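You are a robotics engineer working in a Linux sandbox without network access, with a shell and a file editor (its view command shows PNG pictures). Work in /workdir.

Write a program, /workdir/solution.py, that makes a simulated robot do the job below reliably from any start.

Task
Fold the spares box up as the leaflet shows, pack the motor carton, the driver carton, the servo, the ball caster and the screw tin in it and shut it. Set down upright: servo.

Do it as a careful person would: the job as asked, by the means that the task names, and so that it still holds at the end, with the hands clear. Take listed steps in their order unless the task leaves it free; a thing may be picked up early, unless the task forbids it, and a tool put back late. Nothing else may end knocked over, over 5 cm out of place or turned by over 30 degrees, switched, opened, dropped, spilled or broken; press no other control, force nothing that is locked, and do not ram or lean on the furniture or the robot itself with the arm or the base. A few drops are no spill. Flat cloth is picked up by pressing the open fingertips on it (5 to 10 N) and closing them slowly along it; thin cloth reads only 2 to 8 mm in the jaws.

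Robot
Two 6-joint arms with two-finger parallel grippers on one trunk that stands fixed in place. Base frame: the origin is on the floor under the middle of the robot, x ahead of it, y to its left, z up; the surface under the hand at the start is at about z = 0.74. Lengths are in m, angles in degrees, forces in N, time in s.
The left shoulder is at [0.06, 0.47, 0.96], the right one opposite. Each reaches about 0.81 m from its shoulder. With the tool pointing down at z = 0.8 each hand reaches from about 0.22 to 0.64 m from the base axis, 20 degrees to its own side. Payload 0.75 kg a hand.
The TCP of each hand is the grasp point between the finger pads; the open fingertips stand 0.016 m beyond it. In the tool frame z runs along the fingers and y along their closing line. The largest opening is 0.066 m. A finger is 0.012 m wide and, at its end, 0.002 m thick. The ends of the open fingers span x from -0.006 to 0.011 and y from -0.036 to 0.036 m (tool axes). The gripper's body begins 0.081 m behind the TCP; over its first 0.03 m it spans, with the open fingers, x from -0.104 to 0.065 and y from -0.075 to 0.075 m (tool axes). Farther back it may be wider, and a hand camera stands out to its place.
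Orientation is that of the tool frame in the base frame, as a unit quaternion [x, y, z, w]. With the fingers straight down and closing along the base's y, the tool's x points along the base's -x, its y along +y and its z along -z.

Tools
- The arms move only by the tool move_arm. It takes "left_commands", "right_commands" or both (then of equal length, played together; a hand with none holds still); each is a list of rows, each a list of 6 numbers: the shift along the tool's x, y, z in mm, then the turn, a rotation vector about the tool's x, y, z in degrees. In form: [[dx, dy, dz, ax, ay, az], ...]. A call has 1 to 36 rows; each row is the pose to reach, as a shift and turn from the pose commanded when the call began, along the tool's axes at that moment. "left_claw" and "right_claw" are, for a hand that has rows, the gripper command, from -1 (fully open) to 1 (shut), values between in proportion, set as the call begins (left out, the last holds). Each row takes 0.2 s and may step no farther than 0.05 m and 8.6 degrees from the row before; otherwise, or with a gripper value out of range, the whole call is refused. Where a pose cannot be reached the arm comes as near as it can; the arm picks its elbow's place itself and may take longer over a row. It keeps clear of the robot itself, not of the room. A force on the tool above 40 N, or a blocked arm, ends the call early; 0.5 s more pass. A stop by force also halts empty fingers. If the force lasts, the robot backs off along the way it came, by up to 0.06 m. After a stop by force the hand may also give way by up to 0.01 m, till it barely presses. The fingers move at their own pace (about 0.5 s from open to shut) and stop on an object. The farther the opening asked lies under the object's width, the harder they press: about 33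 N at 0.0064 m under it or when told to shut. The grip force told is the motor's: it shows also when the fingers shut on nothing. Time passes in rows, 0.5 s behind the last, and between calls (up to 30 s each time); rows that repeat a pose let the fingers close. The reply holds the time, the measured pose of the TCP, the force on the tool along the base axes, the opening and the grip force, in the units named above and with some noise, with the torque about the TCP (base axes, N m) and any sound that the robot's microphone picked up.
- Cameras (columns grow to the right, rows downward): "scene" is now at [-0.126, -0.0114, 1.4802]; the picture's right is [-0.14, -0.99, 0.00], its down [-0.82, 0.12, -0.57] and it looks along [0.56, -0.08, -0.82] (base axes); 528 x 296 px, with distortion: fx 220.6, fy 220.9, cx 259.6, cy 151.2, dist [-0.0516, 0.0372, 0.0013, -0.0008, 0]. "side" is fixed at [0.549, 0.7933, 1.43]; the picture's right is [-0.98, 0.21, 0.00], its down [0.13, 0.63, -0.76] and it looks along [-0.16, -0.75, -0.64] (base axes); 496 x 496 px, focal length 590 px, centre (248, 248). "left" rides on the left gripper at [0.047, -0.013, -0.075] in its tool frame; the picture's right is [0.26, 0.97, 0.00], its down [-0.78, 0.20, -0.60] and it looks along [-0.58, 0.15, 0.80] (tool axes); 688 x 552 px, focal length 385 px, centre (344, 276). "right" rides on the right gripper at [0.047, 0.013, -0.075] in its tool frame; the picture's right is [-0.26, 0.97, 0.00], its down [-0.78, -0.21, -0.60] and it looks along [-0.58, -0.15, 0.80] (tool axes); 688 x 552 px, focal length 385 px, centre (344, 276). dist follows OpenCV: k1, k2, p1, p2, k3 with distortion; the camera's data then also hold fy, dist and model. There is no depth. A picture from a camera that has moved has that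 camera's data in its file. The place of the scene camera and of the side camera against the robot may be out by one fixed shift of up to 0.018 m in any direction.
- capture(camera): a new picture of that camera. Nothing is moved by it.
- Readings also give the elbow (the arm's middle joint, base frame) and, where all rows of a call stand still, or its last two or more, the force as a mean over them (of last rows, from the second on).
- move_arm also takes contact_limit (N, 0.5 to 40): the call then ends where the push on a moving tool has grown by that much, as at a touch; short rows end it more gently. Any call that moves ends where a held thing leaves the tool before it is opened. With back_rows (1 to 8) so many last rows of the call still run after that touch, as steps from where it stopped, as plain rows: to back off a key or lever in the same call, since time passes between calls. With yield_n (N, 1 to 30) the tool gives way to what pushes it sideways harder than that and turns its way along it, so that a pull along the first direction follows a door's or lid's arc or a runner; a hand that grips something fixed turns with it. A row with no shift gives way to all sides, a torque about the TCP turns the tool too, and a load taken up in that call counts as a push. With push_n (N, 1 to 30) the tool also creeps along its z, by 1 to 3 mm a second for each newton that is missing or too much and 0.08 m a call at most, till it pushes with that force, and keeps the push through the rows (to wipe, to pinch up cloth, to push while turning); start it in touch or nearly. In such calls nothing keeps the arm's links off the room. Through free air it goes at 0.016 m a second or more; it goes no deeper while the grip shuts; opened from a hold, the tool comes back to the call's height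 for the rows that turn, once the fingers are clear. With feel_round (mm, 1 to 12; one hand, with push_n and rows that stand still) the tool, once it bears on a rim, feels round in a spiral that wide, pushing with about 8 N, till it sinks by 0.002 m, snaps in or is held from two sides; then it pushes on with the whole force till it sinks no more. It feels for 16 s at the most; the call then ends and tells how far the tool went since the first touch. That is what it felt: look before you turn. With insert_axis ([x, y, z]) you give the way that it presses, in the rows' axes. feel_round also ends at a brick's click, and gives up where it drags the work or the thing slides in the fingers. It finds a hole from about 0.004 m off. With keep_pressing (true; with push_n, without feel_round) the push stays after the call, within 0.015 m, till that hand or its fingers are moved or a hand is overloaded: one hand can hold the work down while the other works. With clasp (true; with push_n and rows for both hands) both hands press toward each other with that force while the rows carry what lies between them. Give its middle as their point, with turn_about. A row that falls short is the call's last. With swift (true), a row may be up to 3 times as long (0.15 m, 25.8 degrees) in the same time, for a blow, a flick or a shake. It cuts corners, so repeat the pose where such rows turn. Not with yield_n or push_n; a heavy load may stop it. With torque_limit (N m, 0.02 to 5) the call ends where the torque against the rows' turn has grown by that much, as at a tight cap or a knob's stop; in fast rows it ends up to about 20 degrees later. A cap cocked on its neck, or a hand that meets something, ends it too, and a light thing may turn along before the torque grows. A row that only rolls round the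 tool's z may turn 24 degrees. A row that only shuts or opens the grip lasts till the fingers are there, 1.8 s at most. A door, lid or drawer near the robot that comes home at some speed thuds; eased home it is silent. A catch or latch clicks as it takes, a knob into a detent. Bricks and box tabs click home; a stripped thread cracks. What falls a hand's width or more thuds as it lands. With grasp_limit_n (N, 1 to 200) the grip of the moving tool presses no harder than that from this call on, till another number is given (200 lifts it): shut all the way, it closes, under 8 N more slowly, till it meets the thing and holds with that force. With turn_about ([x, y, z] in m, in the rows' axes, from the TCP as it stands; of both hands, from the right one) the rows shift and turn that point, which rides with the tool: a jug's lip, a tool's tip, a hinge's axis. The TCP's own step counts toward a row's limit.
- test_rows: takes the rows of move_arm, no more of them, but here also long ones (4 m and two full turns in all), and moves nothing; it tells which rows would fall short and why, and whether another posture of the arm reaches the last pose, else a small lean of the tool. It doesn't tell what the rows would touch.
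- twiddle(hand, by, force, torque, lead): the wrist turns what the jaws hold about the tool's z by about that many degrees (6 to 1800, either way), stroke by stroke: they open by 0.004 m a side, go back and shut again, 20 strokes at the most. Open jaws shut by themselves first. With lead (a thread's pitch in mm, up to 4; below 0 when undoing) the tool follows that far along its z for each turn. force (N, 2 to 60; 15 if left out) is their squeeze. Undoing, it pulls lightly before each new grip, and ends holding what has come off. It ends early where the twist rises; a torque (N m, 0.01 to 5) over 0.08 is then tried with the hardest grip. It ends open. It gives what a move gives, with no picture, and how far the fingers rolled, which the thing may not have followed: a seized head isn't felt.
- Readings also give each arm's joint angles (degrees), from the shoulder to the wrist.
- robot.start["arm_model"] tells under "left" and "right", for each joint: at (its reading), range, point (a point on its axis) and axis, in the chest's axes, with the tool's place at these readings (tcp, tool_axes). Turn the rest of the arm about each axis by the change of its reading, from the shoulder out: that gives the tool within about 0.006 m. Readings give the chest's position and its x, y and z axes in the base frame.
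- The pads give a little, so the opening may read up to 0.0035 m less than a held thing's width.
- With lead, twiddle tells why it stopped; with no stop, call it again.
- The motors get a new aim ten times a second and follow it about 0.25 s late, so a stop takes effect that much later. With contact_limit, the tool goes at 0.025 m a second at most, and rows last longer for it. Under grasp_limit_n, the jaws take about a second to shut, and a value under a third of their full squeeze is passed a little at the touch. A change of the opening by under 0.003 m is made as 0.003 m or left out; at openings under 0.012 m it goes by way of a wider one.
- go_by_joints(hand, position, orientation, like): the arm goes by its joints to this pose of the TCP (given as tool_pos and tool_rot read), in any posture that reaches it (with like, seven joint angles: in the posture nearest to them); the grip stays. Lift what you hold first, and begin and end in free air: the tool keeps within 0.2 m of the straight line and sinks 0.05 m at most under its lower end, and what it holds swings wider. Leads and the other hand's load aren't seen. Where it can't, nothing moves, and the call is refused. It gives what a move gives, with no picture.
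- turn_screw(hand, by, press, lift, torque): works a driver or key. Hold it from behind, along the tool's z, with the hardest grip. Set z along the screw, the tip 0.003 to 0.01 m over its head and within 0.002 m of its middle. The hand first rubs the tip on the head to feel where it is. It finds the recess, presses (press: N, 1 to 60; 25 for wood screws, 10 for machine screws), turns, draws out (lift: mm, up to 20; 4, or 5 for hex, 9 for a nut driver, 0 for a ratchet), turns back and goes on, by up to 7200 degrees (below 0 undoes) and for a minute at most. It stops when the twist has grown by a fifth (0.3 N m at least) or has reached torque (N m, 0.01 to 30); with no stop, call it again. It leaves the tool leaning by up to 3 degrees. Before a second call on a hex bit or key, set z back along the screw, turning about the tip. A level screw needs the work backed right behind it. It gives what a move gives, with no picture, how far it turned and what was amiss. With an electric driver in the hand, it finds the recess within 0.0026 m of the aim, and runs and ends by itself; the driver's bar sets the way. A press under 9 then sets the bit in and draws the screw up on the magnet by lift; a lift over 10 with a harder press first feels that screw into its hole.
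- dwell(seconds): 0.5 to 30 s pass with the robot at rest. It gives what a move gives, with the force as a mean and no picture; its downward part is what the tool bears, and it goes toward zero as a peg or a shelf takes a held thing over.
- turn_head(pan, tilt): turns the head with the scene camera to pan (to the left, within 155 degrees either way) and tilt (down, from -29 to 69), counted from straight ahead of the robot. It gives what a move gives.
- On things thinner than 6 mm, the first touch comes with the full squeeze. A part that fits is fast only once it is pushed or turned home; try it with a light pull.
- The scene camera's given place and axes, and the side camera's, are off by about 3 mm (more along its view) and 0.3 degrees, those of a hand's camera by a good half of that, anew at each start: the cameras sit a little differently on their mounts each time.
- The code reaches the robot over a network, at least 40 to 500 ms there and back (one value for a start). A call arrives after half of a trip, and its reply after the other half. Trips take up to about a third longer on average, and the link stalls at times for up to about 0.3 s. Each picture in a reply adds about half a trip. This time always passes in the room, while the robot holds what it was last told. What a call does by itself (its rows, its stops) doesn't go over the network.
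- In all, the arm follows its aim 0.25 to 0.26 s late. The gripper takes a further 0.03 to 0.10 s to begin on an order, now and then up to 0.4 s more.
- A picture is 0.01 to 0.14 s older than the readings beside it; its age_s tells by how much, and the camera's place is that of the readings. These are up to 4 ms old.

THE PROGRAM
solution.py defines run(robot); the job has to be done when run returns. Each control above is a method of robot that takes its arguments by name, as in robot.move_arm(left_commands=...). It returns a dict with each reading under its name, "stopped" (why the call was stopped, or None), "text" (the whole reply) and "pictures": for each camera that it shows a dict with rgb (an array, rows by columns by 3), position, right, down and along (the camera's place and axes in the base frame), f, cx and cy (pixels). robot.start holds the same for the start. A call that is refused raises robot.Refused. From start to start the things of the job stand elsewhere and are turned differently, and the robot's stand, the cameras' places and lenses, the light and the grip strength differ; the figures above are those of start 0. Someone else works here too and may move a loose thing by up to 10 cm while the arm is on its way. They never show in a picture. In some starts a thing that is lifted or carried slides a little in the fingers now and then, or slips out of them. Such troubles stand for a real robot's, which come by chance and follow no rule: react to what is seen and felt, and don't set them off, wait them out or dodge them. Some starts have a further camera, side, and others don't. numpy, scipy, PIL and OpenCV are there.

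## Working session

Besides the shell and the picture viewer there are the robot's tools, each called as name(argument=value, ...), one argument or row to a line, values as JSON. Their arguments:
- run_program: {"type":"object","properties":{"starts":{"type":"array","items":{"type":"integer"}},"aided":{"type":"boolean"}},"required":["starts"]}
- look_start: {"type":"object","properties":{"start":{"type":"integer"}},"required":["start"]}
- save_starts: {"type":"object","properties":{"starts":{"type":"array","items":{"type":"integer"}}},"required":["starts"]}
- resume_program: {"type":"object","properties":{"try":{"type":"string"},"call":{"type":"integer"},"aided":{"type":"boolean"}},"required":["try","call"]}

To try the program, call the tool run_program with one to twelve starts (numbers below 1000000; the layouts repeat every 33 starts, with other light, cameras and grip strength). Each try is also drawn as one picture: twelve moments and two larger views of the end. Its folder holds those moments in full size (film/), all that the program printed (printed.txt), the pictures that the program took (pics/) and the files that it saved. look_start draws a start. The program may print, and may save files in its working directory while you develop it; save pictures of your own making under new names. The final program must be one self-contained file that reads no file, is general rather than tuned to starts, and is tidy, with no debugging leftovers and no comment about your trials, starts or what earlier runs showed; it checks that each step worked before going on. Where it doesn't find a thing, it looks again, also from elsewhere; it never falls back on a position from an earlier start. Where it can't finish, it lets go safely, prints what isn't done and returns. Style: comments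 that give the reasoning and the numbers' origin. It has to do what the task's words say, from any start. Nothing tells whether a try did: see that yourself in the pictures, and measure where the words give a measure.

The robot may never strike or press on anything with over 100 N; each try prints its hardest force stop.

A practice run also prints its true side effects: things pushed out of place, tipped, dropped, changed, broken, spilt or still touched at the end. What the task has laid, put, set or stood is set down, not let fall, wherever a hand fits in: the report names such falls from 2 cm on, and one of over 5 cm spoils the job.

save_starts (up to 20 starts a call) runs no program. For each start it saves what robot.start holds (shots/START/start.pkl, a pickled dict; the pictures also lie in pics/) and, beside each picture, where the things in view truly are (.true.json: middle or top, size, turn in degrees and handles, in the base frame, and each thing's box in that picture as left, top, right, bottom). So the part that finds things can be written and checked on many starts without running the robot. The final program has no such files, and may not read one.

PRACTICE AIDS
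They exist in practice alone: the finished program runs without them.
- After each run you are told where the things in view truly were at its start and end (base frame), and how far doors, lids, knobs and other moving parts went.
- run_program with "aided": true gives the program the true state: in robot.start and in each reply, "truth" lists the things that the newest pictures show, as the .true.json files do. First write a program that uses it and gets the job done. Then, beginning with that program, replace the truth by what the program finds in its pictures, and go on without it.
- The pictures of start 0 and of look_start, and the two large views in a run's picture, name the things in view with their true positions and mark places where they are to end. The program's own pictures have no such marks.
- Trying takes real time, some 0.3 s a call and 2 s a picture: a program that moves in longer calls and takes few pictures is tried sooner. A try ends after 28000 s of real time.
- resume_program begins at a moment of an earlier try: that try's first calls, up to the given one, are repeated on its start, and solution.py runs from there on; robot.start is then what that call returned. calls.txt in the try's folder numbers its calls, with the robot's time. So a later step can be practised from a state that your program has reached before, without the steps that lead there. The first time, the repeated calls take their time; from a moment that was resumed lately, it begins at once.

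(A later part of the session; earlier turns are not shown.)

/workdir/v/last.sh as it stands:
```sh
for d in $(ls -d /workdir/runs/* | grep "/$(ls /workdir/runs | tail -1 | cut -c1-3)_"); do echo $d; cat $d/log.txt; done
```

run_program(
  starts=[20,25,30],
  aided=true,
)

```text
start 20: the program ran to its end; ended at 415 s after 226 calls; force stops 0; side effects: none; picture: runs/048_start20/film.png
truly, at the start (base frame, m): spares box middle [0.472, 0.04, 0.741], turned -3.0 degrees; motor carton middle [0.562, -0.17, 0.755], turned -73.0 degrees; spares box inside top [0.472, 0.042, 0.743], turned -3.0 degrees; driver carton middle [0.668, -0.192, 0.749], turned 0.0 degrees; servo middle [0.438, -0.186, 0.755], turned -21.0 degrees; ball caster middle [0.37, -0.187, 0.751], turned -179.0 degrees; screw tin middle [0.3, -0.182, 0.75], turned -163.0 degrees; red lead middle [0.455, -0.282, 0.743]; orange lead middle [0.455, -0.327, 0.743]; red plug middle [0.331, -0.28, 0.746], turned -90.0 degrees; orange plug middle [0.331, -0.325, 0.746], turned -90.0 degrees; yellow lead middle [0.455, -0.372, 0.743]; yellow plug middle [0.331, -0.37, 0.746], turned -90.0 degrees; green lead middle [0.455, -0.417, 0.743]; green plug middle [0.331, -0.415, 0.746], turned -90.0 degrees; red plug middle [0.579, -0.28, 0.746], turned -90.0 degrees
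truly, at the end (base frame, m): spares box middle [0.472, 0.04, 0.741], turned -3.0 degrees; motor carton middle [0.562, -0.17, 0.755], turned -73.0 degrees; spares box inside top [0.472, 0.042, 0.743], turned -3.0 degrees; driver carton middle [0.668, -0.192, 0.749], turned 0.0 degrees; servo middle [0.438, -0.186, 0.755], turned -21.0 degrees; ball caster middle [0.37, -0.187, 0.751], turned -179.0 degrees; screw tin middle [0.3, -0.182, 0.75], turned -163.0 degrees; green plug middle [0.331, -0.415, 0.746], turned -90.0 degrees; yellow plug middle [0.331, -0.37, 0.746], turned -90.0 degrees; green lead middle [0.455, -0.417, 0.743]; orange plug middle [0.331, -0.325, 0.746], turned -90.0 degrees; yellow lead middle [0.455, -0.372, 0.743]; orange lead middle [0.455, -0.327, 0.743]; red plug middle [0.331, -0.28, 0.746], turned -90.0 degrees; spares box lid flap middle [0.486, 0.323, 0.741], turned to 0.0 degrees (shut 90.0, open 0.0); red lead middle [0.455, -0.282, 0.743]
truly, parts that move: spares box lid flap turns from 90 (shut) to 0 (open) degrees: 0 at the start, 0 to 0 on the way, 0 at the end; spares box back wall turns from 90 (shut) to 0 (open) degrees: -0 at the start, -0 to -0 on the way, -0 at the end; spares box left back ear turns from 90 (shut) to 0 (open) degrees: 0 at the start, 0 to 0 on the way, 0 at the end; spares box lid turns from 90 (shut) to 0 (open) degrees: 0 at the start, 0 to 0 on the way, 0 at the end; spares box left lid wing turns from 90 (shut) to 0 (open) degrees: 0 at the start, 0 to 0 on the way, 0 at the end; spares box left side turns from 90 (shut) to 0 (open) degrees: 0 at the start, 0 to 0 on the way, 0 at the end; spares box right lid wing turns from 90 (shut) to 0 (open) degrees: 0 at the start, 0 to 0 on the way, 0 at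 the end; spares box right back ear turns from 90 (shut) to 0 (open) degrees: 0 at the start, 0 to 0 on the way, 0 at the end

start 25: the program ran to its end; ended at 343 s after 220 calls; force stops 0; side effects: none; picture: runs/048_start25/film.png
truly, at the start (base frame, m): spares box middle [0.391, 0.063, 0.741], turned -27.0 degrees; motor carton middle [0.595, -0.227, 0.755], turned 42.0 degrees; spares box inside top [0.391, 0.064, 0.743], turned -27.0 degrees; driver carton middle [0.313, -0.236, 0.749], turned -15.0 degrees; servo middle [0.553, -0.144, 0.755], turned -54.0 degrees; ball caster middle [0.507, -0.235, 0.751], turned 51.0 degrees; screw tin middle [0.353, -0.162, 0.75], turned 46.0 degrees; spares box left side middle [0.288, 0.114, 0.741], turned to 0.0 degrees (shut 90.0, open 0.0); red lead middle [0.455, -0.332, 0.743]; spares box front wall middle [0.346, -0.026, 0.741], turned to -0.0 degrees (shut 90.0, open 0.0); spares box left front ear middle [0.243, 0.023, 0.741], turned to -0.0 degrees (shut 90.0, open 0.0); spares box back wall middle [0.435, 0.151, 0.741], turned to -0.0 degrees (shut 90.0, open 0.0); spares box wall top middle [0.334, -0.049, 0.741], turned to -0.0 degrees (shut 90.0, open 0.0); orange lead middle [0.455, -0.377, 0.743]; spares box left back ear middle [0.333, 0.202, 0.741], turned to 0.0 degrees (shut 90.0, open 0.0); red plug middle [0.331, -0.33, 0.746], turned -90.0 degrees
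truly, at the end (base frame, m): spares box middle [0.391, 0.063, 0.741], turned -27.0 degrees; motor carton middle [0.595, -0.227, 0.755], turned 42.0 degrees; spares box inside top [0.391, 0.064, 0.743], turned -27.0 degrees; driver carton middle [0.313, -0.236, 0.749], turned -15.0 degrees; servo middle [0.553, -0.144, 0.755], turned -54.0 degrees; ball caster middle [0.507, -0.235, 0.751], turned 51.0 degrees; screw tin middle [0.353, -0.162, 0.75], turned 46.0 degrees; green plug middle [0.331, -0.465, 0.746], turned -90.0 degrees; yellow plug middle [0.331, -0.42, 0.746], turned -90.0 degrees; orange plug middle [0.331, -0.375, 0.746], turned -90.0 degrees; green lead middle [0.455, -0.467, 0.743]; yellow lead middle [0.455, -0.422, 0.743]; red plug middle [0.331, -0.33, 0.746], turned -90.0 degrees; orange lead middle [0.455, -0.377, 0.743]; red lead middle [0.455, -0.332, 0.743]; spares box left lid wing middle [0.385, 0.285, 0.741], turned to 0.0 degrees (shut 90.0, open 0.0)
truly, parts that move: spares box left side turns from 90 (shut) to 0 (open) degrees: 0 at the start, 0 to 0 on the way, 0 at the end; spares box front wall turns from 90 (shut) to 0 (open) degrees: -0 at the start, -0 to -0 on the way, -0 at the end; spares box left front ear turns from 90 (shut) to 0 (open) degrees: -0 at the start, -0 to -0 on the way, -0 at the end; spares box back wall turns from 90 (shut) to 0 (open) degrees: -0 at the start, -0 to -0 on the way, -0 at the end; spares box wall top turns from 90 (shut) to 0 (open) degrees: -0 at the start, -0 to -0 on the way, -0 at the end; spares box left back ear turns from 90 (shut) to 0 (open) degrees: 0 at the start, 0 to 0 on the way, 0 at the end; spares box right front ear turns from 90 (shut) to 0 (open) degrees: -0 at the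 start, -0 to -0 on the way, -0 at the end; spares box left lid wing turns from 90 (shut) to 0 (open) degrees: 0 at the start, 0 to 0 on the way, 0 at the end

start 30: the program ran to its end; ended at 250 s after 156 calls; force stops 0; side effects: none; picture: runs/048_start30/film.png
truly, at the start (base frame, m): spares box middle [0.416, -0.039, 0.741], turned 6.0 degrees; motor carton middle [0.556, -0.265, 0.755], turned 115.0 degrees; spares box inside top [0.416, -0.037, 0.743], turned 6.0 degrees; driver carton middle [0.462, -0.276, 0.749], turned 13.0 degrees; servo middle [0.66, -0.171, 0.755], turned 114.0 degrees; ball caster middle [0.66, -0.259, 0.751], turned 177.0 degrees; screw tin middle [0.301, -0.25, 0.75], turned -87.0 degrees; red plug middle [0.331, -0.38, 0.746], turned -90.0 degrees; orange plug middle [0.331, -0.425, 0.746], turned -90.0 degrees; red lead middle [0.455, -0.382, 0.743]; yellow plug middle [0.331, -0.47, 0.746], turned -90.0 degrees; orange lead middle [0.455, -0.427, 0.743]; green plug middle [0.331, -0.515, 0.746], turned -90.0 degrees; yellow lead middle [0.455, -0.472, 0.743]; spares box left back ear middle [0.293, 0.048, 0.741], turned to 0.0 degrees (shut 90.0, open 0.0); spares box inner wall middle [0.431, -0.189, 0.741], turned to 0.0 degrees (shut 90.0, open 0.0)
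truly, at the end (base frame, m): spares box middle [0.389, 0.173, 0.742], turned 2.0 degrees; motor carton middle [0.556, -0.265, 0.755], turned 115.0 degrees; spares box inside top [0.389, 0.174, 0.743], turned 2.0 degrees; driver carton middle [0.462, -0.276, 0.749], turned 13.0 degrees; servo middle [0.66, -0.171, 0.755], turned 114.0 degrees; ball caster middle [0.66, -0.259, 0.751], turned 177.0 degrees; screw tin middle [0.301, -0.25, 0.75], turned -87.0 degrees; green plug middle [0.331, -0.515, 0.746], turned -90.0 degrees; yellow plug middle [0.331, -0.47, 0.746], turned -90.0 degrees; spares box left lid wing middle [0.277, 0.364, 0.742], turned to 0.7 degrees (shut 90.0, open 0.0); orange plug middle [0.331, -0.425, 0.746], turned -90.0 degrees; spares box lid middle [0.382, 0.366, 0.741], turned to 0.0 degrees (shut 90.0, open 0.0); spares box lid flap middle [0.378, 0.455, 0.742], turned to 0.3 degrees (shut 90.0, open 0.0); red plug middle [0.331, -0.38, 0.746], turned -90.0 degrees; green lead middle [0.455, -0.517, 0.743]; yellow lead middle [0.455, -0.472, 0.743]
truly, parts that move: spares box left back ear turns from 90 (shut) to 0 (open) degrees: 0 at the start, 0 to 0 on the way, 0 at the end; spares box inner wall turns from 90 (shut) to 0 (open) degrees: 0 at the start, 0 to 0.1 on the way, 0.1 at the end; spares box left front ear turns from 90 (shut) to 0 (open) degrees: -0 at the start, -0 to 0.2 on the way, 0.2 at the end; spares box back wall turns from 90 (shut) to 0 (open) degrees: -0 at the start, -0.1 to -0 on the way, -0 at the end; spares box lid turns from 90 (shut) to 0 (open) degrees: 0 at the start, 0 to 0.1 on the way, 0 at the end; spares box right back ear turns from 90 (shut) to 0 (open) degrees: 0 at the start, 0 to 0 on the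 way, 0 at the end; spares box left lid wing turns from 90 (shut) to 0 (open) degrees: 0 at the start, 0 to 0.8 on the way, 0.7 at the end; spares box right lid wing turns from 90 (shut) to 0 (open) degrees: 0 at the start, 0 to 0.3 on the way, 0.3 at the end
```

```bash
cd /workdir && sh v/last.sh
```

```text
/workdir/runs/048_start20
76 calib s11.5 l3.3 l6.4 l3.5 l5.0 l2.4 l2.5 l2.6 l3.1 l2.1 l3.3 l2.5 r3.0 r4.0 r5.5 r2.8 r3.6 r3.3 r2.4 r1.6 r3.7 r2.6 r3.4 err(1.1 0.8 0.1) t151
150 calib s9.8 l4.6 l6.5 l4.1 l4.3 l2.6 l2.5 l2.5 l1.9 l2.1 l3.0 l2.2 r2.9 r3.8 r4.6 r2.8 r3.2 r3.5 r2.5 r2.1 r3.0 r3.3 r2.9 err(0.0 -0.3 -0.0) t294
224 calib s9.8 l3.5 l6.2 l3.2 l4.6 l2.8 l2.6 l3.0 l2.2 l2.7 l3.2 l2.3 r3.5 r3.6 r5.3 r2.9 r3.9 r2.9 r2.5 r2.1 r3.2 r2.6 r3.4 err(-0.1 -0.1 0.0) t440
Traceback (most recent call last):
  File "/workdir/v/x3.py", line 72, in run
    try: f(e)
         ~^^^
  File "solution.py", line 5, in job
    e.calibrate();e.mark('calibrated')
    ~~~~~~~~~~~^^
  File "/workdir/src/e_watch.py", line 208, in calibrate
    raise GiveUp("the hands' cameras do not agree about the blank")
dev.GiveUp: the hands' cameras do not agree about the blank

226 END t444
/workdir/runs/048_start25
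74 calib s10.5 l4.4 l5.7 l4.3 l2.7 l3.3 l2.7 l2.7 l4.0 l3.6 l2.5 l4.1 r4.2 r8.5 r7.1 r3.6 r4.9 r4.3 r6.5 r4.9 r7.5 r4.6 r6.2 err(-0.8 -0.5 0.2) t130
146 calib s9.2 l3.0 l6.3 l3.4 l3.5 l2.3 l2.5 l3.2 l3.8 l2.9 l2.4 l3.7 r4.5 r7.9 r8.2 r3.7 r5.1 r4.6 r6.0 r4.9 r6.8 r4.0 r6.2 err(0.5 -0.1 -0.0) t255
218 calib s9.2 l3.0 l5.6 l3.6 l2.5 l3.4 l2.8 l2.4 l2.8 l2.8 l2.5 l3.9 r4.8 r7.3 r7.6 r3.6 r5.0 r4.9 r5.4 r4.6 r7.4 r5.2 r6.6 err(-0.2 0.1 -0.0) t386
Traceback (most recent call last):
  File "/workdir/v/x3.py", line 72, in run
    try: f(e)
         ~^^^
  File "solution.py", line 5, in job
    e.calibrate();e.mark('calibrated')
    ~~~~~~~~~~~^^
  File "/workdir/src/e_watch.py", line 208, in calibrate
    raise GiveUp("the hands' cameras do not agree about the blank")
dev.GiveUp: the hands' cameras do not agree about the blank

220 END t390
/workdir/runs/048_start30
74 calib s0.7 l3.4 l5.0 l1.3 l3.7 l3.2 l2.6 l2.7 l2.6 l2.7 l3.4 l1.8 r2.5 r6.0 r4.6 r4.1 r3.0 r3.0 r3.2 r2.2 r2.3 r5.1 r3.9 err(2.3 -1.7 -0.3) t146
76 MARK calibrated t151
86 look err(-1.0 -0.5 -0.1)  (0.396 -0.037 5)
96 look err(-1.8 1.3 -0.0)  (0.411 0.147 6)
106 look err(-1.1 0.3 0.8)  (0.392 0.148 5)
116 look err(-1.2 0.0 0.1)  (0.396 0.164 4)
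126 look err(-0.7 -0.2 0.5)  (0.389 0.168 3)
136 look err(-0.8 0.4 0.0)  (0.394 0.171 3)
146 look err(-1.0 0.5 0.9)  (0.393 0.171 3)
156 look err(-0.8 -0.5 0.8)  (0.392 0.171 2)
Traceback (most recent call last):
  File "/workdir/v/x3.py", line 72, in run
    try: f(e)
         ~^^^
  File "solution.py", line 6, in job
    e.slide_blank();e.mark('slid')
    ~~~~~~~~~~~~~^^
  File "/workdir/src/h_job.py", line 39, in slide_blank
    raise GiveUp("the blank does not slide to the place of work")
dev.GiveUp: the blank does not slide to the place of work

156 END t273
```

```bash
cd /workdir; wc -l src/*.py v/*.py; ls runs | tail -5
```

```text
    84 src/a_head.py
   290 src/b_arm.py
    55 src/c_box.py
   200 src/d_see.py
   283 src/e_watch.py
   348 src/f_fold.py
   107 src/h_job.py
    19 v/avg.py
    22 v/cal.py
    20 v/cal2.py
    44 v/cal3.py
    14 v/cal4.py
    34 v/cal5.py
    16 v/cal6.py
    50 v/chk.py
    18 v/col.py
    15 v/crop.py
     4 v/dev.py
    41 v/dry.py
    80 v/exp.py
    19 v/fing.py
    74 v/flat.py
    15 v/g.py
    28 v/kin.py
    21 v/lay.py
    15 v/m.py
    11 v/show_avg.py
    14 v/stiff.py
    17 v/t_cal.py
    59 v/t_design.py
    13 v/t_find.py
    11 v/t_ground.py
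    13 v/t_hand.py
    12 v/t_items0.py
    16 v/t_views.py
    70 v/x2.py
    75 v/x3.py
  2227 total
047_start20
047_start29
048_start20
048_start25
048_start30
```

```bash
cd /workdir; cat src/a_head.py src/b_arm.py src/c_box.py
```

```text
from itertools import product

import numpy as np
import cv2
from scipy.optimize import least_squares
from scipy.spatial.transform import Rotation as Rot

HANDS = ("left", "right")
TABLE = 0.74            # height of the table top, as the task gives it
UP = np.array([0.0, 0.0, 1.0])
DEG = np.pi / 180


class GiveUp(Exception):
    """A step could not be done, even after trying again."""


class Upset(Exception):
    """Something unexpected has happened: let go, look again and start the step anew."""


# ---------------------------------------------------------------- geometry

def unit(v):
    v = np.asarray(v, float)
    return v / np.linalg.norm(v, axis=-1, keepdims=True)


def turn(axis, angle):
    """Rotation matrix about a unit axis (Rodrigues), angle in radians."""
    x, y, z = axis
    k = np.array([[0, -z, y], [z, 0, -x], [-y, x, 0]])
    return np.eye(3) + np.sin(angle) * k + (1 - np.cos(angle)) * (k @ k)


def rotvec(R):
    return cv2.Rodrigues(np.ascontiguousarray(R[:3, :3]))[0][:, 0]


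def pose(R=None, p=(0, 0, 0)):
    T = np.eye(4)
    if R is not None:
        T[:3, :3] = R
    T[:3, 3] = p
    return T


def twist(x):
    """Pose from a shift and a rotation vector."""
    return pose(cv2.Rodrigues(np.array(x[3:6], float))[0], x[:3])


def inv(T):
    R = T[:3, :3].T
    return pose(R, -R @ T[:3, 3])


def apply(T, P):
    return np.asarray(P, float) @ T[:3, :3].T + T[:3, 3]


def shifted(T, d):
    return pose(T[:3, :3], T[:3, 3] + d)


def blend(A, B, s):
    R = A[:3, :3] @ cv2.Rodrigues(s * rotvec(A[:3, :3].T @ B[:3, :3]))[0]
    return pose(R, (1 - s) * A[:3, 3] + s * B[:3, 3])


def apart(A, B):
    """Distance and angle between two poses."""
    return np.linalg.norm(A[:3, 3] - B[:3, 3]), np.linalg.norm(rotvec(A[:3, :3].T @ B[:3, :3]))


def wrap(a):
    return (a + np.pi) % (2 * np.pi) - np.pi


def tool_axes(along, closing):
    """Tool orientation: fingers along `along`, closing line nearest to `closing`."""
    z = unit(along)
    y = unit(closing - z * np.dot(closing, z))
    return np.stack([np.cross(y, z), y, z], 1)


# ---------------------------------------------------------------- the arms

JOINTS = [0, 1, 3, 4, 5, 6]     # the third joint of the readings is a dummy
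TIP = np.array([0.005, 0.0, 0.016])    # end of the shut fingers in the tool frame
OPEN = 0.066
WRIST = 0.2             # from the TCP back to where the three wrist axes meet


class Arm:
    """Kinematics of one arm, the errors of its readings and the friction of its joints."""

    # Spread of the error terms before anything is seen: joint zeros (6), shift (3) and
    # tilt (2) of the base, sag of shoulder and elbow per N m (2), scale of the waist (1),
    # and the seat of the hand camera (6). They follow the task's "millimetres and degrees".
    SPREAD = np.r_[np.array([1.2, 1.5, 1.5, 3, 3, 3]) * DEG, [0.004] * 3, [0.5 * DEG] * 2,
                   [0.06 * DEG] * 2, 0.006, [0.0016] * 3, [0.2 * DEG] * 3]

    STIFF = np.array([120.0, 265, 227, 25, 60, 20])     # N m per radian of each joint

    def __init__(self, start, hand):
        self.hand = hand
        self.side = 1 if hand == "left" else -1
        model, chest = start["arm_model"][hand], np.array(start["chest position"])
        self.q0 = np.radians(model["at"])[JOINTS]
        self.points = np.array(model["point"])[JOINTS] + chest
        self.axes = unit(np.array(model["axis"])[JOINTS])
        self.limits = np.radians(model["range"])[JOINTS]
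        self.home = pose(Rot.from_matrix(np.array(model["tool_axes"]).T).as_matrix(),
                         model["tcp"] + chest)
        self.shoulder = self.points[1]
        self.mount = pose(Rot.from_euler("ZXZ", [-90 - 14.83 * self.side, 36.65, 180],
                                         degrees=True).as_matrix(),
                          (0.0474, -0.0126 * self.side, -0.0753))
        self.errors = np.zeros(len(self.SPREAD))
        self.q = self.q0.copy()
        self.command = self.home.copy()     # pose that the motors were last told
        self.goal = None                    # true pose last aimed at
        self.width = start[hand + "_width"]
        self.force = np.zeros(3)
        # Command less reading while a joint turns up or down; refined from every free move.
        self.lag_up = np.radians([0.18, -0.1, 0.12, 0.25, 0.3, 0.15])
        self.lag_down = np.radians([-0.22, -2.3, -0.8, -0.25, -0.4, -0.25])

    def chain(self, q):
        """Nominal tool pose, and each joint's point and axis."""
        R, t = np.eye(3), np.zeros(3)
        points, axes = np.empty((6, 3)), np.empty((6, 3))
        for j in range(6):
            p = self.points[j]
            points[j], axes[j] = R @ p + t, R @ self.axes[j]
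            r = turn(self.axes[j], q[j] - self.q0[j])
            t = t + R @ (p - r @ p)
            R = R @ r
        return pose(R, t) @ self.home, points, axes

    def weight(self, q):
        """Rough torque of the arm's own weight on shoulder and elbow (N m)."""
        _, points, _ = self.chain(q)
        radial = unit(points[4] - points[1] - UP * (points[4] - points[1])[2])
        r = (points - points[1]) @ radial
        elbow = 9.81 * (0.7 * (r[3] - r[2]) + 0.75 * (r[5] - r[2]))
        return np.array([elbow + 9.81 * 1.9 * r[2], elbow])

    def actual(self, q, errors=None):
        """True tool pose at the joint readings q."""
        e = self.errors if errors is None else errors
        bent = q + e[:6]
        bent[0] += e[13] * (q[0] - 0.9)
        bent[1:3] += e[11:13] * (self.weight(q) - (7.0, 3.0))
        base = twist(np.r_[0, 0, 0, e[9:11], 0])
        base[:3, 3] = e[6:9] + self.shoulder - base[:3, :3] @ self.shoulder
        return base @ self.chain(bent)[0]

    def camera(self, q, errors=None):
        e = self.errors if errors is None else errors
        return self.actual(q, e) @ self.mount @ twist(e[14:20])

    def nominal_joints(self, T, q, rounds=40):
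        """Damped Newton steps to the joints at which the nominal tool is at T."""
        q = q.copy()
        for _ in range(rounds):
            C, points, axes = self.chain(q)
            miss = np.r_[T[:3, 3] - C[:3, 3], 0.2 * rotvec(T[:3, :3] @ C[:3, :3].T)]
            if miss @ miss < 1e-9:
                break
            J = np.vstack([np.cross(axes, C[:3, 3] - points).T, 0.2 * axes.T])
            step = np.linalg.solve(J.T @ J + 2e-5 * np.eye(6), J.T @ miss)
            q = np.clip(q + step * min(1, 0.4 / max(abs(step).max(), 1e-9)), *self.limits.T)
        return q, np.linalg.norm(miss)

    def posture(self, T):
        """Joints for T with the elbow up and the wrist bent down, in closed form."""
        centre = T[:3, 3] - WRIST * T[:3, 2]
        q = np.r_[self.q0[0], 0.3, 1.1, 0, 0, 0]
        for _ in range(12):
            _, points, axes = self.chain(q)
            J = np.cross(axes[:3], points[4] - points[:3]).T
            step = np.linalg.solve(J.T @ J + 1e-4 * np.eye(3), J.T @ (centre - points[4]))
            q[:3] = np.clip(q[:3] + np.clip(step, -0.5, 0.5), *self.limits[:3].T)
        C, _, axes = self.chain(q)
        F = np.stack([axes[3], axes[4], np.cross(axes[3], axes[4])], 1)
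        q[3:] = Rot.from_matrix(F.T @ T[:3, :3] @ C[:3, :3].T @ F).as_euler("XYX")
        q[5] *= np.sign(axes[3] @ axes[5])
        return np.clip(q, *self.limits.T)

    def solve(self, T, q=None):
        """Joint readings at which the tool truly is at T, and the miss left over."""
        q = self.q if q is None else q
        for _ in range(6):
            aim = T @ inv(self.actual(q)) @ self.chain(q)[0]
            last, (q, miss) = q, self.nominal_joints(aim, q)
            if abs(q - last).max() < 0.004:
                break
        return q, miss

    def read(self, reply):
        """The pose reading is finer than the joint readings, so it is used to refine them."""
        h = self.hand
        T = pose(Rot.from_quat(reply[h + "_tool_rot"]).as_matrix(), reply[h + "_tool_pos"])
        q = np.radians(reply[h + "_joint angles"])[JOINTS]
        C, points, axes = self.chain(q)
        w = np.array([1 / 1e-4] * 3 + [1 / 1e-3] * 3)
        J = np.vstack([np.cross(axes, C[:3, 3] - points).T, axes.T]) * w[:, None]
        miss = np.r_[T[:3, 3] - C[:3, 3], rotvec(T[:3, :3] @ C[:3, :3].T)] * w
        self.q = q + np.linalg.solve(J.T @ J + np.eye(6) / 1e-3 ** 2, J.T @ miss)
        self.width = reply[h + "_width"]
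        self.force = np.array(reply.get(h + "_mean force", reply[h + "_contact_force"]), float)

    @property
    def now(self):
        return self.actual(self.q)

    def lags(self, q):
        """Lag when turning up and down; the shoulder's grows with the weight on it."""
        scale = np.ones(6)
        scale[1] = 0.45 + 0.55 * self.weight(q)[0] / 7.0
        return self.lag_up * scale, self.lag_down * scale, scale

    def commands(self, poses, hold, relax, push=None, firm=True):
        """Motor poses that lead the tool through the true poses in spite of friction.

        A joint starts to turn only when its command leads it by the lag, so the lag is
        added in the direction in which each joint has to go. With `relax` the command
        then returns to the middle of that band, where the joints do not creep.
        """
        q = at = self.q
        lead = np.zeros(6)
        moved = np.zeros(6)
        out = []
        for T in poses:
            q, miss = self.solve(T, q)
            if miss > 0.004:
                raise GiveUp(f"the {self.hand} arm cannot reach {T[:3, 3].round(3)}")
            step = q - at
            go = abs(step) > 0.04 * DEG
            moved = np.where(go, np.where(np.sign(step) == lead, moved, 0) + abs(step), moved)
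            lead = np.where(go, np.sign(step), lead)
            at = np.where(go, q, at)
            up, down, _ = self.lags(q)
            bend = np.zeros(6)
            if push is not None:
                C, points, axes = self.chain(q)
                bend = np.cross(axes, apply(C, TIP) - points) @ push / self.STIFF
                if firm:
                    lead[1] = np.sign(bend[1])
            out.append(self.chain(q + bend + (up + down) / 2 + lead * (up - down) / 2)[0])
        self.aim = (q, lead, moved)
        out += [out[-1]] * hold
        if relax:
            out.append(self.chain(q + (up + down) / 2)[0])
        return out

    def learn(self):
        """Refine the lags from where a move through free air has ended."""
        q, lead, moved = self.aim
        miss = np.clip((q - self.q) / self.lags(q)[2], -0.6 * DEG, 0.6 * DEG)
        gain = np.where(moved > 1.0 * DEG, 0.25, 0.0)
        self.lag_up += gain * miss * (lead > 0)
        self.lag_down += gain * miss * (lead < 0)
        self.lag_down = np.minimum(self.lag_down, self.lag_up)


def line(A, poses, step, angle=7 * DEG):
    """Poses from A through `poses`, no more than `step` apart."""
    out = []
    for B in poses:
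        d, a = apart(A, B)
        n = int(max(d / step, a / angle) - 1e-6) + 1
        out += [blend(A, B, (i + 1) / n) for i in range(n)]
        A = B
    return out


class Body:
    """Moves the two arms in terms of true poses."""

    def __init__(self, robot):
        self.robot = robot
        self.arms = {h: Arm(robot.start, h) for h in HANDS}
        self.take(robot.start)

    def take(self, reply):
        self.reply = reply
        for arm in self.arms.values():
            arm.read(reply)
        return reply

    def send(self, commands, claws=None, **extra):
        """Play motor poses; the shorter list waits at its end."""
        commands = {h: list(c) for h, c in commands.items()}
        n = max(len(c) for c in commands.values())
        last = {h: self.arms[h].command for h in commands}
        rows = []
        for i in range(n):
            # A row may step 0.05 m and 8.6 degrees; longer steps are split.
            nxt = {h: c[min(i, len(c) - 1)] for h, c in commands.items()}
            gaps = [apart(last[h], nxt[h]) for h in nxt]
            k = int(max(max(d / 0.048, a / (8.3 * DEG)) for d, a in gaps)) + 1
            rows += [{h: blend(last[h], nxt[h], (j + 1) / k) for h in nxt} for j in range(k)]
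            last = nxt
        for i in range(0, len(rows), 36):
            part, call = rows[i:i + 36], dict(extra)
            for h in commands:
                origin = inv(self.arms[h].command)
                steps = [origin @ row[h] for row in part]
                call[h + "_commands"] = [np.r_[E[:3, 3] * 1000, rotvec(E) / DEG].tolist() for E in steps]
                self.arms[h].command = part[-1][h]
                if claws and h in claws:
                    call[h + "_claw"] = float(np.clip(1 - 2 * claws[h] / OPEN, -1, 1))
            if self.take(self.robot.move_arm(**call))["stopped"]:
                return self.stopped(HANDS)
        return True

    def stopped(self, hands):
        print("stopped:", self.reply["stopped"])
        for h in hands:
            arm = self.arms[h]
            arm.command, arm.goal = arm.chain(arm.q)[0], arm.now
        return False

    def follow(self, paths, step=0.03, claws=None, hold=1, relax=True, free=False, push={}, onward=False, firm=True, **extra):
        """Lead each hand through its true poses. `free` says that nothing is touched."""
        commands = {}
        for h, poses in paths.items():
            arm = self.arms[h]
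            commands[h] = arm.commands(line(arm.goal if onward else arm.now, poses, step), hold, relax and h not in push, push.get(h), firm)
            arm.goal = poses[-1]
        done = self.send(commands, claws, **extra)
        if done and free:
            for h in paths:
                self.arms[h].learn()
        return done

    def press(self, hand, poses, push=(0, 0, 0), most=20, claws=None, **extra):
        """Go from pose to pose against a spring, finding the force it takes from the arm's give."""
        arm, push = self.arms[hand], np.array(push, float)
        for T in poses:
            if not self.follow({hand: [T]}, step=0.008, onward=True, push={hand: push}, hold=0, claws=claws, firm=False, **extra):
                break
            C, points, axes = arm.chain(arm.q)
            J = np.cross(axes, apply(C, TIP) - points)
            push = push + 0.6 * np.linalg.solve(J.T / arm.STIFF @ J, apply(T, TIP) - apply(arm.now, TIP))
            push *= min(1, most / max(np.linalg.norm(push), 1e-6))
            self.note("  press %s %s" % (push.round(), (1000 * (apply(arm.now, TIP) - apply(T, TIP))).round()), hand)
        return push

    def settle(self, hand, T, within=0.001, tries=3):
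        """Repeat the aim until the readings put the fingertips within reach of it."""
        arm = self.arms[hand]
        for _ in range(tries):
            if np.linalg.norm(apply(arm.now, TIP) - apply(T, TIP)) < within:
                return True
            self.follow({hand: [T]})
        return False

    def jump(self, hand, T):
        """Go by the joints through free air; this also fixes what the motors are told."""
        arm = self.arms[hand]
        q, miss = arm.solve(T, arm.posture(T))
        up, down, _ = arm.lags(q)
        C = arm.chain(q + (up + down) / 2)[0]
        self.take(self.robot.go_by_joints(
            hand=hand, position=C[:3, 3].tolist(), orientation=Rot.from_matrix(C[:3, :3]).as_quat().tolist(),
            like=np.insert(np.degrees(q), 2, 0).tolist()))
        arm.command, arm.goal = C, T

    def grip(self, hand, width, rows=3, **extra):
        self.send({hand: [self.arms[hand].command] * rows}, {hand: width}, **extra)


# ---------------------------------------------------------------- the blank

# Box frame, in mm: origin under the middle of the floor, u across towards the side wall
# that is far from the robot, v towards the lid, z up. Sizes were measured on the blank.
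CARD = 3.0
U, V, Z = np.eye(3)
NEAR, FAR, FRONT, REAR = -1, 1, -1, 1


def mirrored(half):
    return half + [(-u, v) for u, v in reversed(half)]


def blank():
    """Each panel's parent, a point of its crease, its way out from there and its outline."""
    panels = {
        "floor": (None, (0, 0), V, mirrored([(91.5, -76.5), (91.5, 76.5)])),
        "front": ("floor", (0, -76.5), -V, mirrored([(94.3, -121.5), (94.3, -76.5)])),
        "rim": ("front", (0, -121.5), -V, mirrored([(89.9, -128.5), (90, -121.5)])),
        "inner": ("rim", (0, -128.5), -V, mirrored([(33, -171.7), (35, -175), (67, -175), (69, -171.7),
                                                    (87.3, -171.7), (89.9, -128.5)])),
        "back": ("floor", (0, 76.5), V, mirrored([(92.5, 76.5), (92.5, 121.7)])),
        "lid": ("back", (0, 121.7), V, mirrored([(88.2, 121.7), (88.2, 265)])),
        "flap": ("lid", (0, 265), V, mirrored([(82.7, 265), (70.7, 302)])),
    }
    for s in (NEAR, FAR):
        def flip(points):
            return [(s * u, v) for u, v in points[::s]]
        panels["side", s] = ("floor", (91.5 * s, 0), s * U,
                             flip([(91.5, -74.3), (137.5, -74.3), (137.5, 74.3), (91.5, 74.3)]))
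        panels["ear", s, FRONT] = (("side", s), (115 * s, -73.5), -V, flip(
            [(95.7, -132.3), (125.5, -132.3), (136, -112.3), (136, -73.5), (95.7, -73.5)]))
        panels["ear", s, REAR] = (("side", s), (115 * s, 73.5), V, flip(
            [(95.2, 73.5), (135.7, 73.5), (135.7, 106), (125.7, 126.2), (95.2, 126.2)]))
        panels["wing", s] = ("lid", (87 * s, 200), s * U, flip(
            [(87, 128), (95, 129.8), (103, 135), (110, 143), (117, 154), (124.7, 167.5),
             (124.7, 243.8), (87, 258.5)]))
    return panels


PANELS = blank()
CREASES = list(PANELS)[1:]


def fold(angles):
    """Where each panel of the flat blank goes (4 x 4, mm) at these crease angles (degrees)."""
    frames = {"floor": np.eye(4)}
    for name in CREASES:
        parent, point, out, _ = PANELS[name]
        R = turn(np.cross(out, Z), angles.get(name, 0) * DEG)
        p = np.r_[point, CARD / 2]
        frames[name] = frames[parent] @ pose(R, p - R @ p)
    return frames
```

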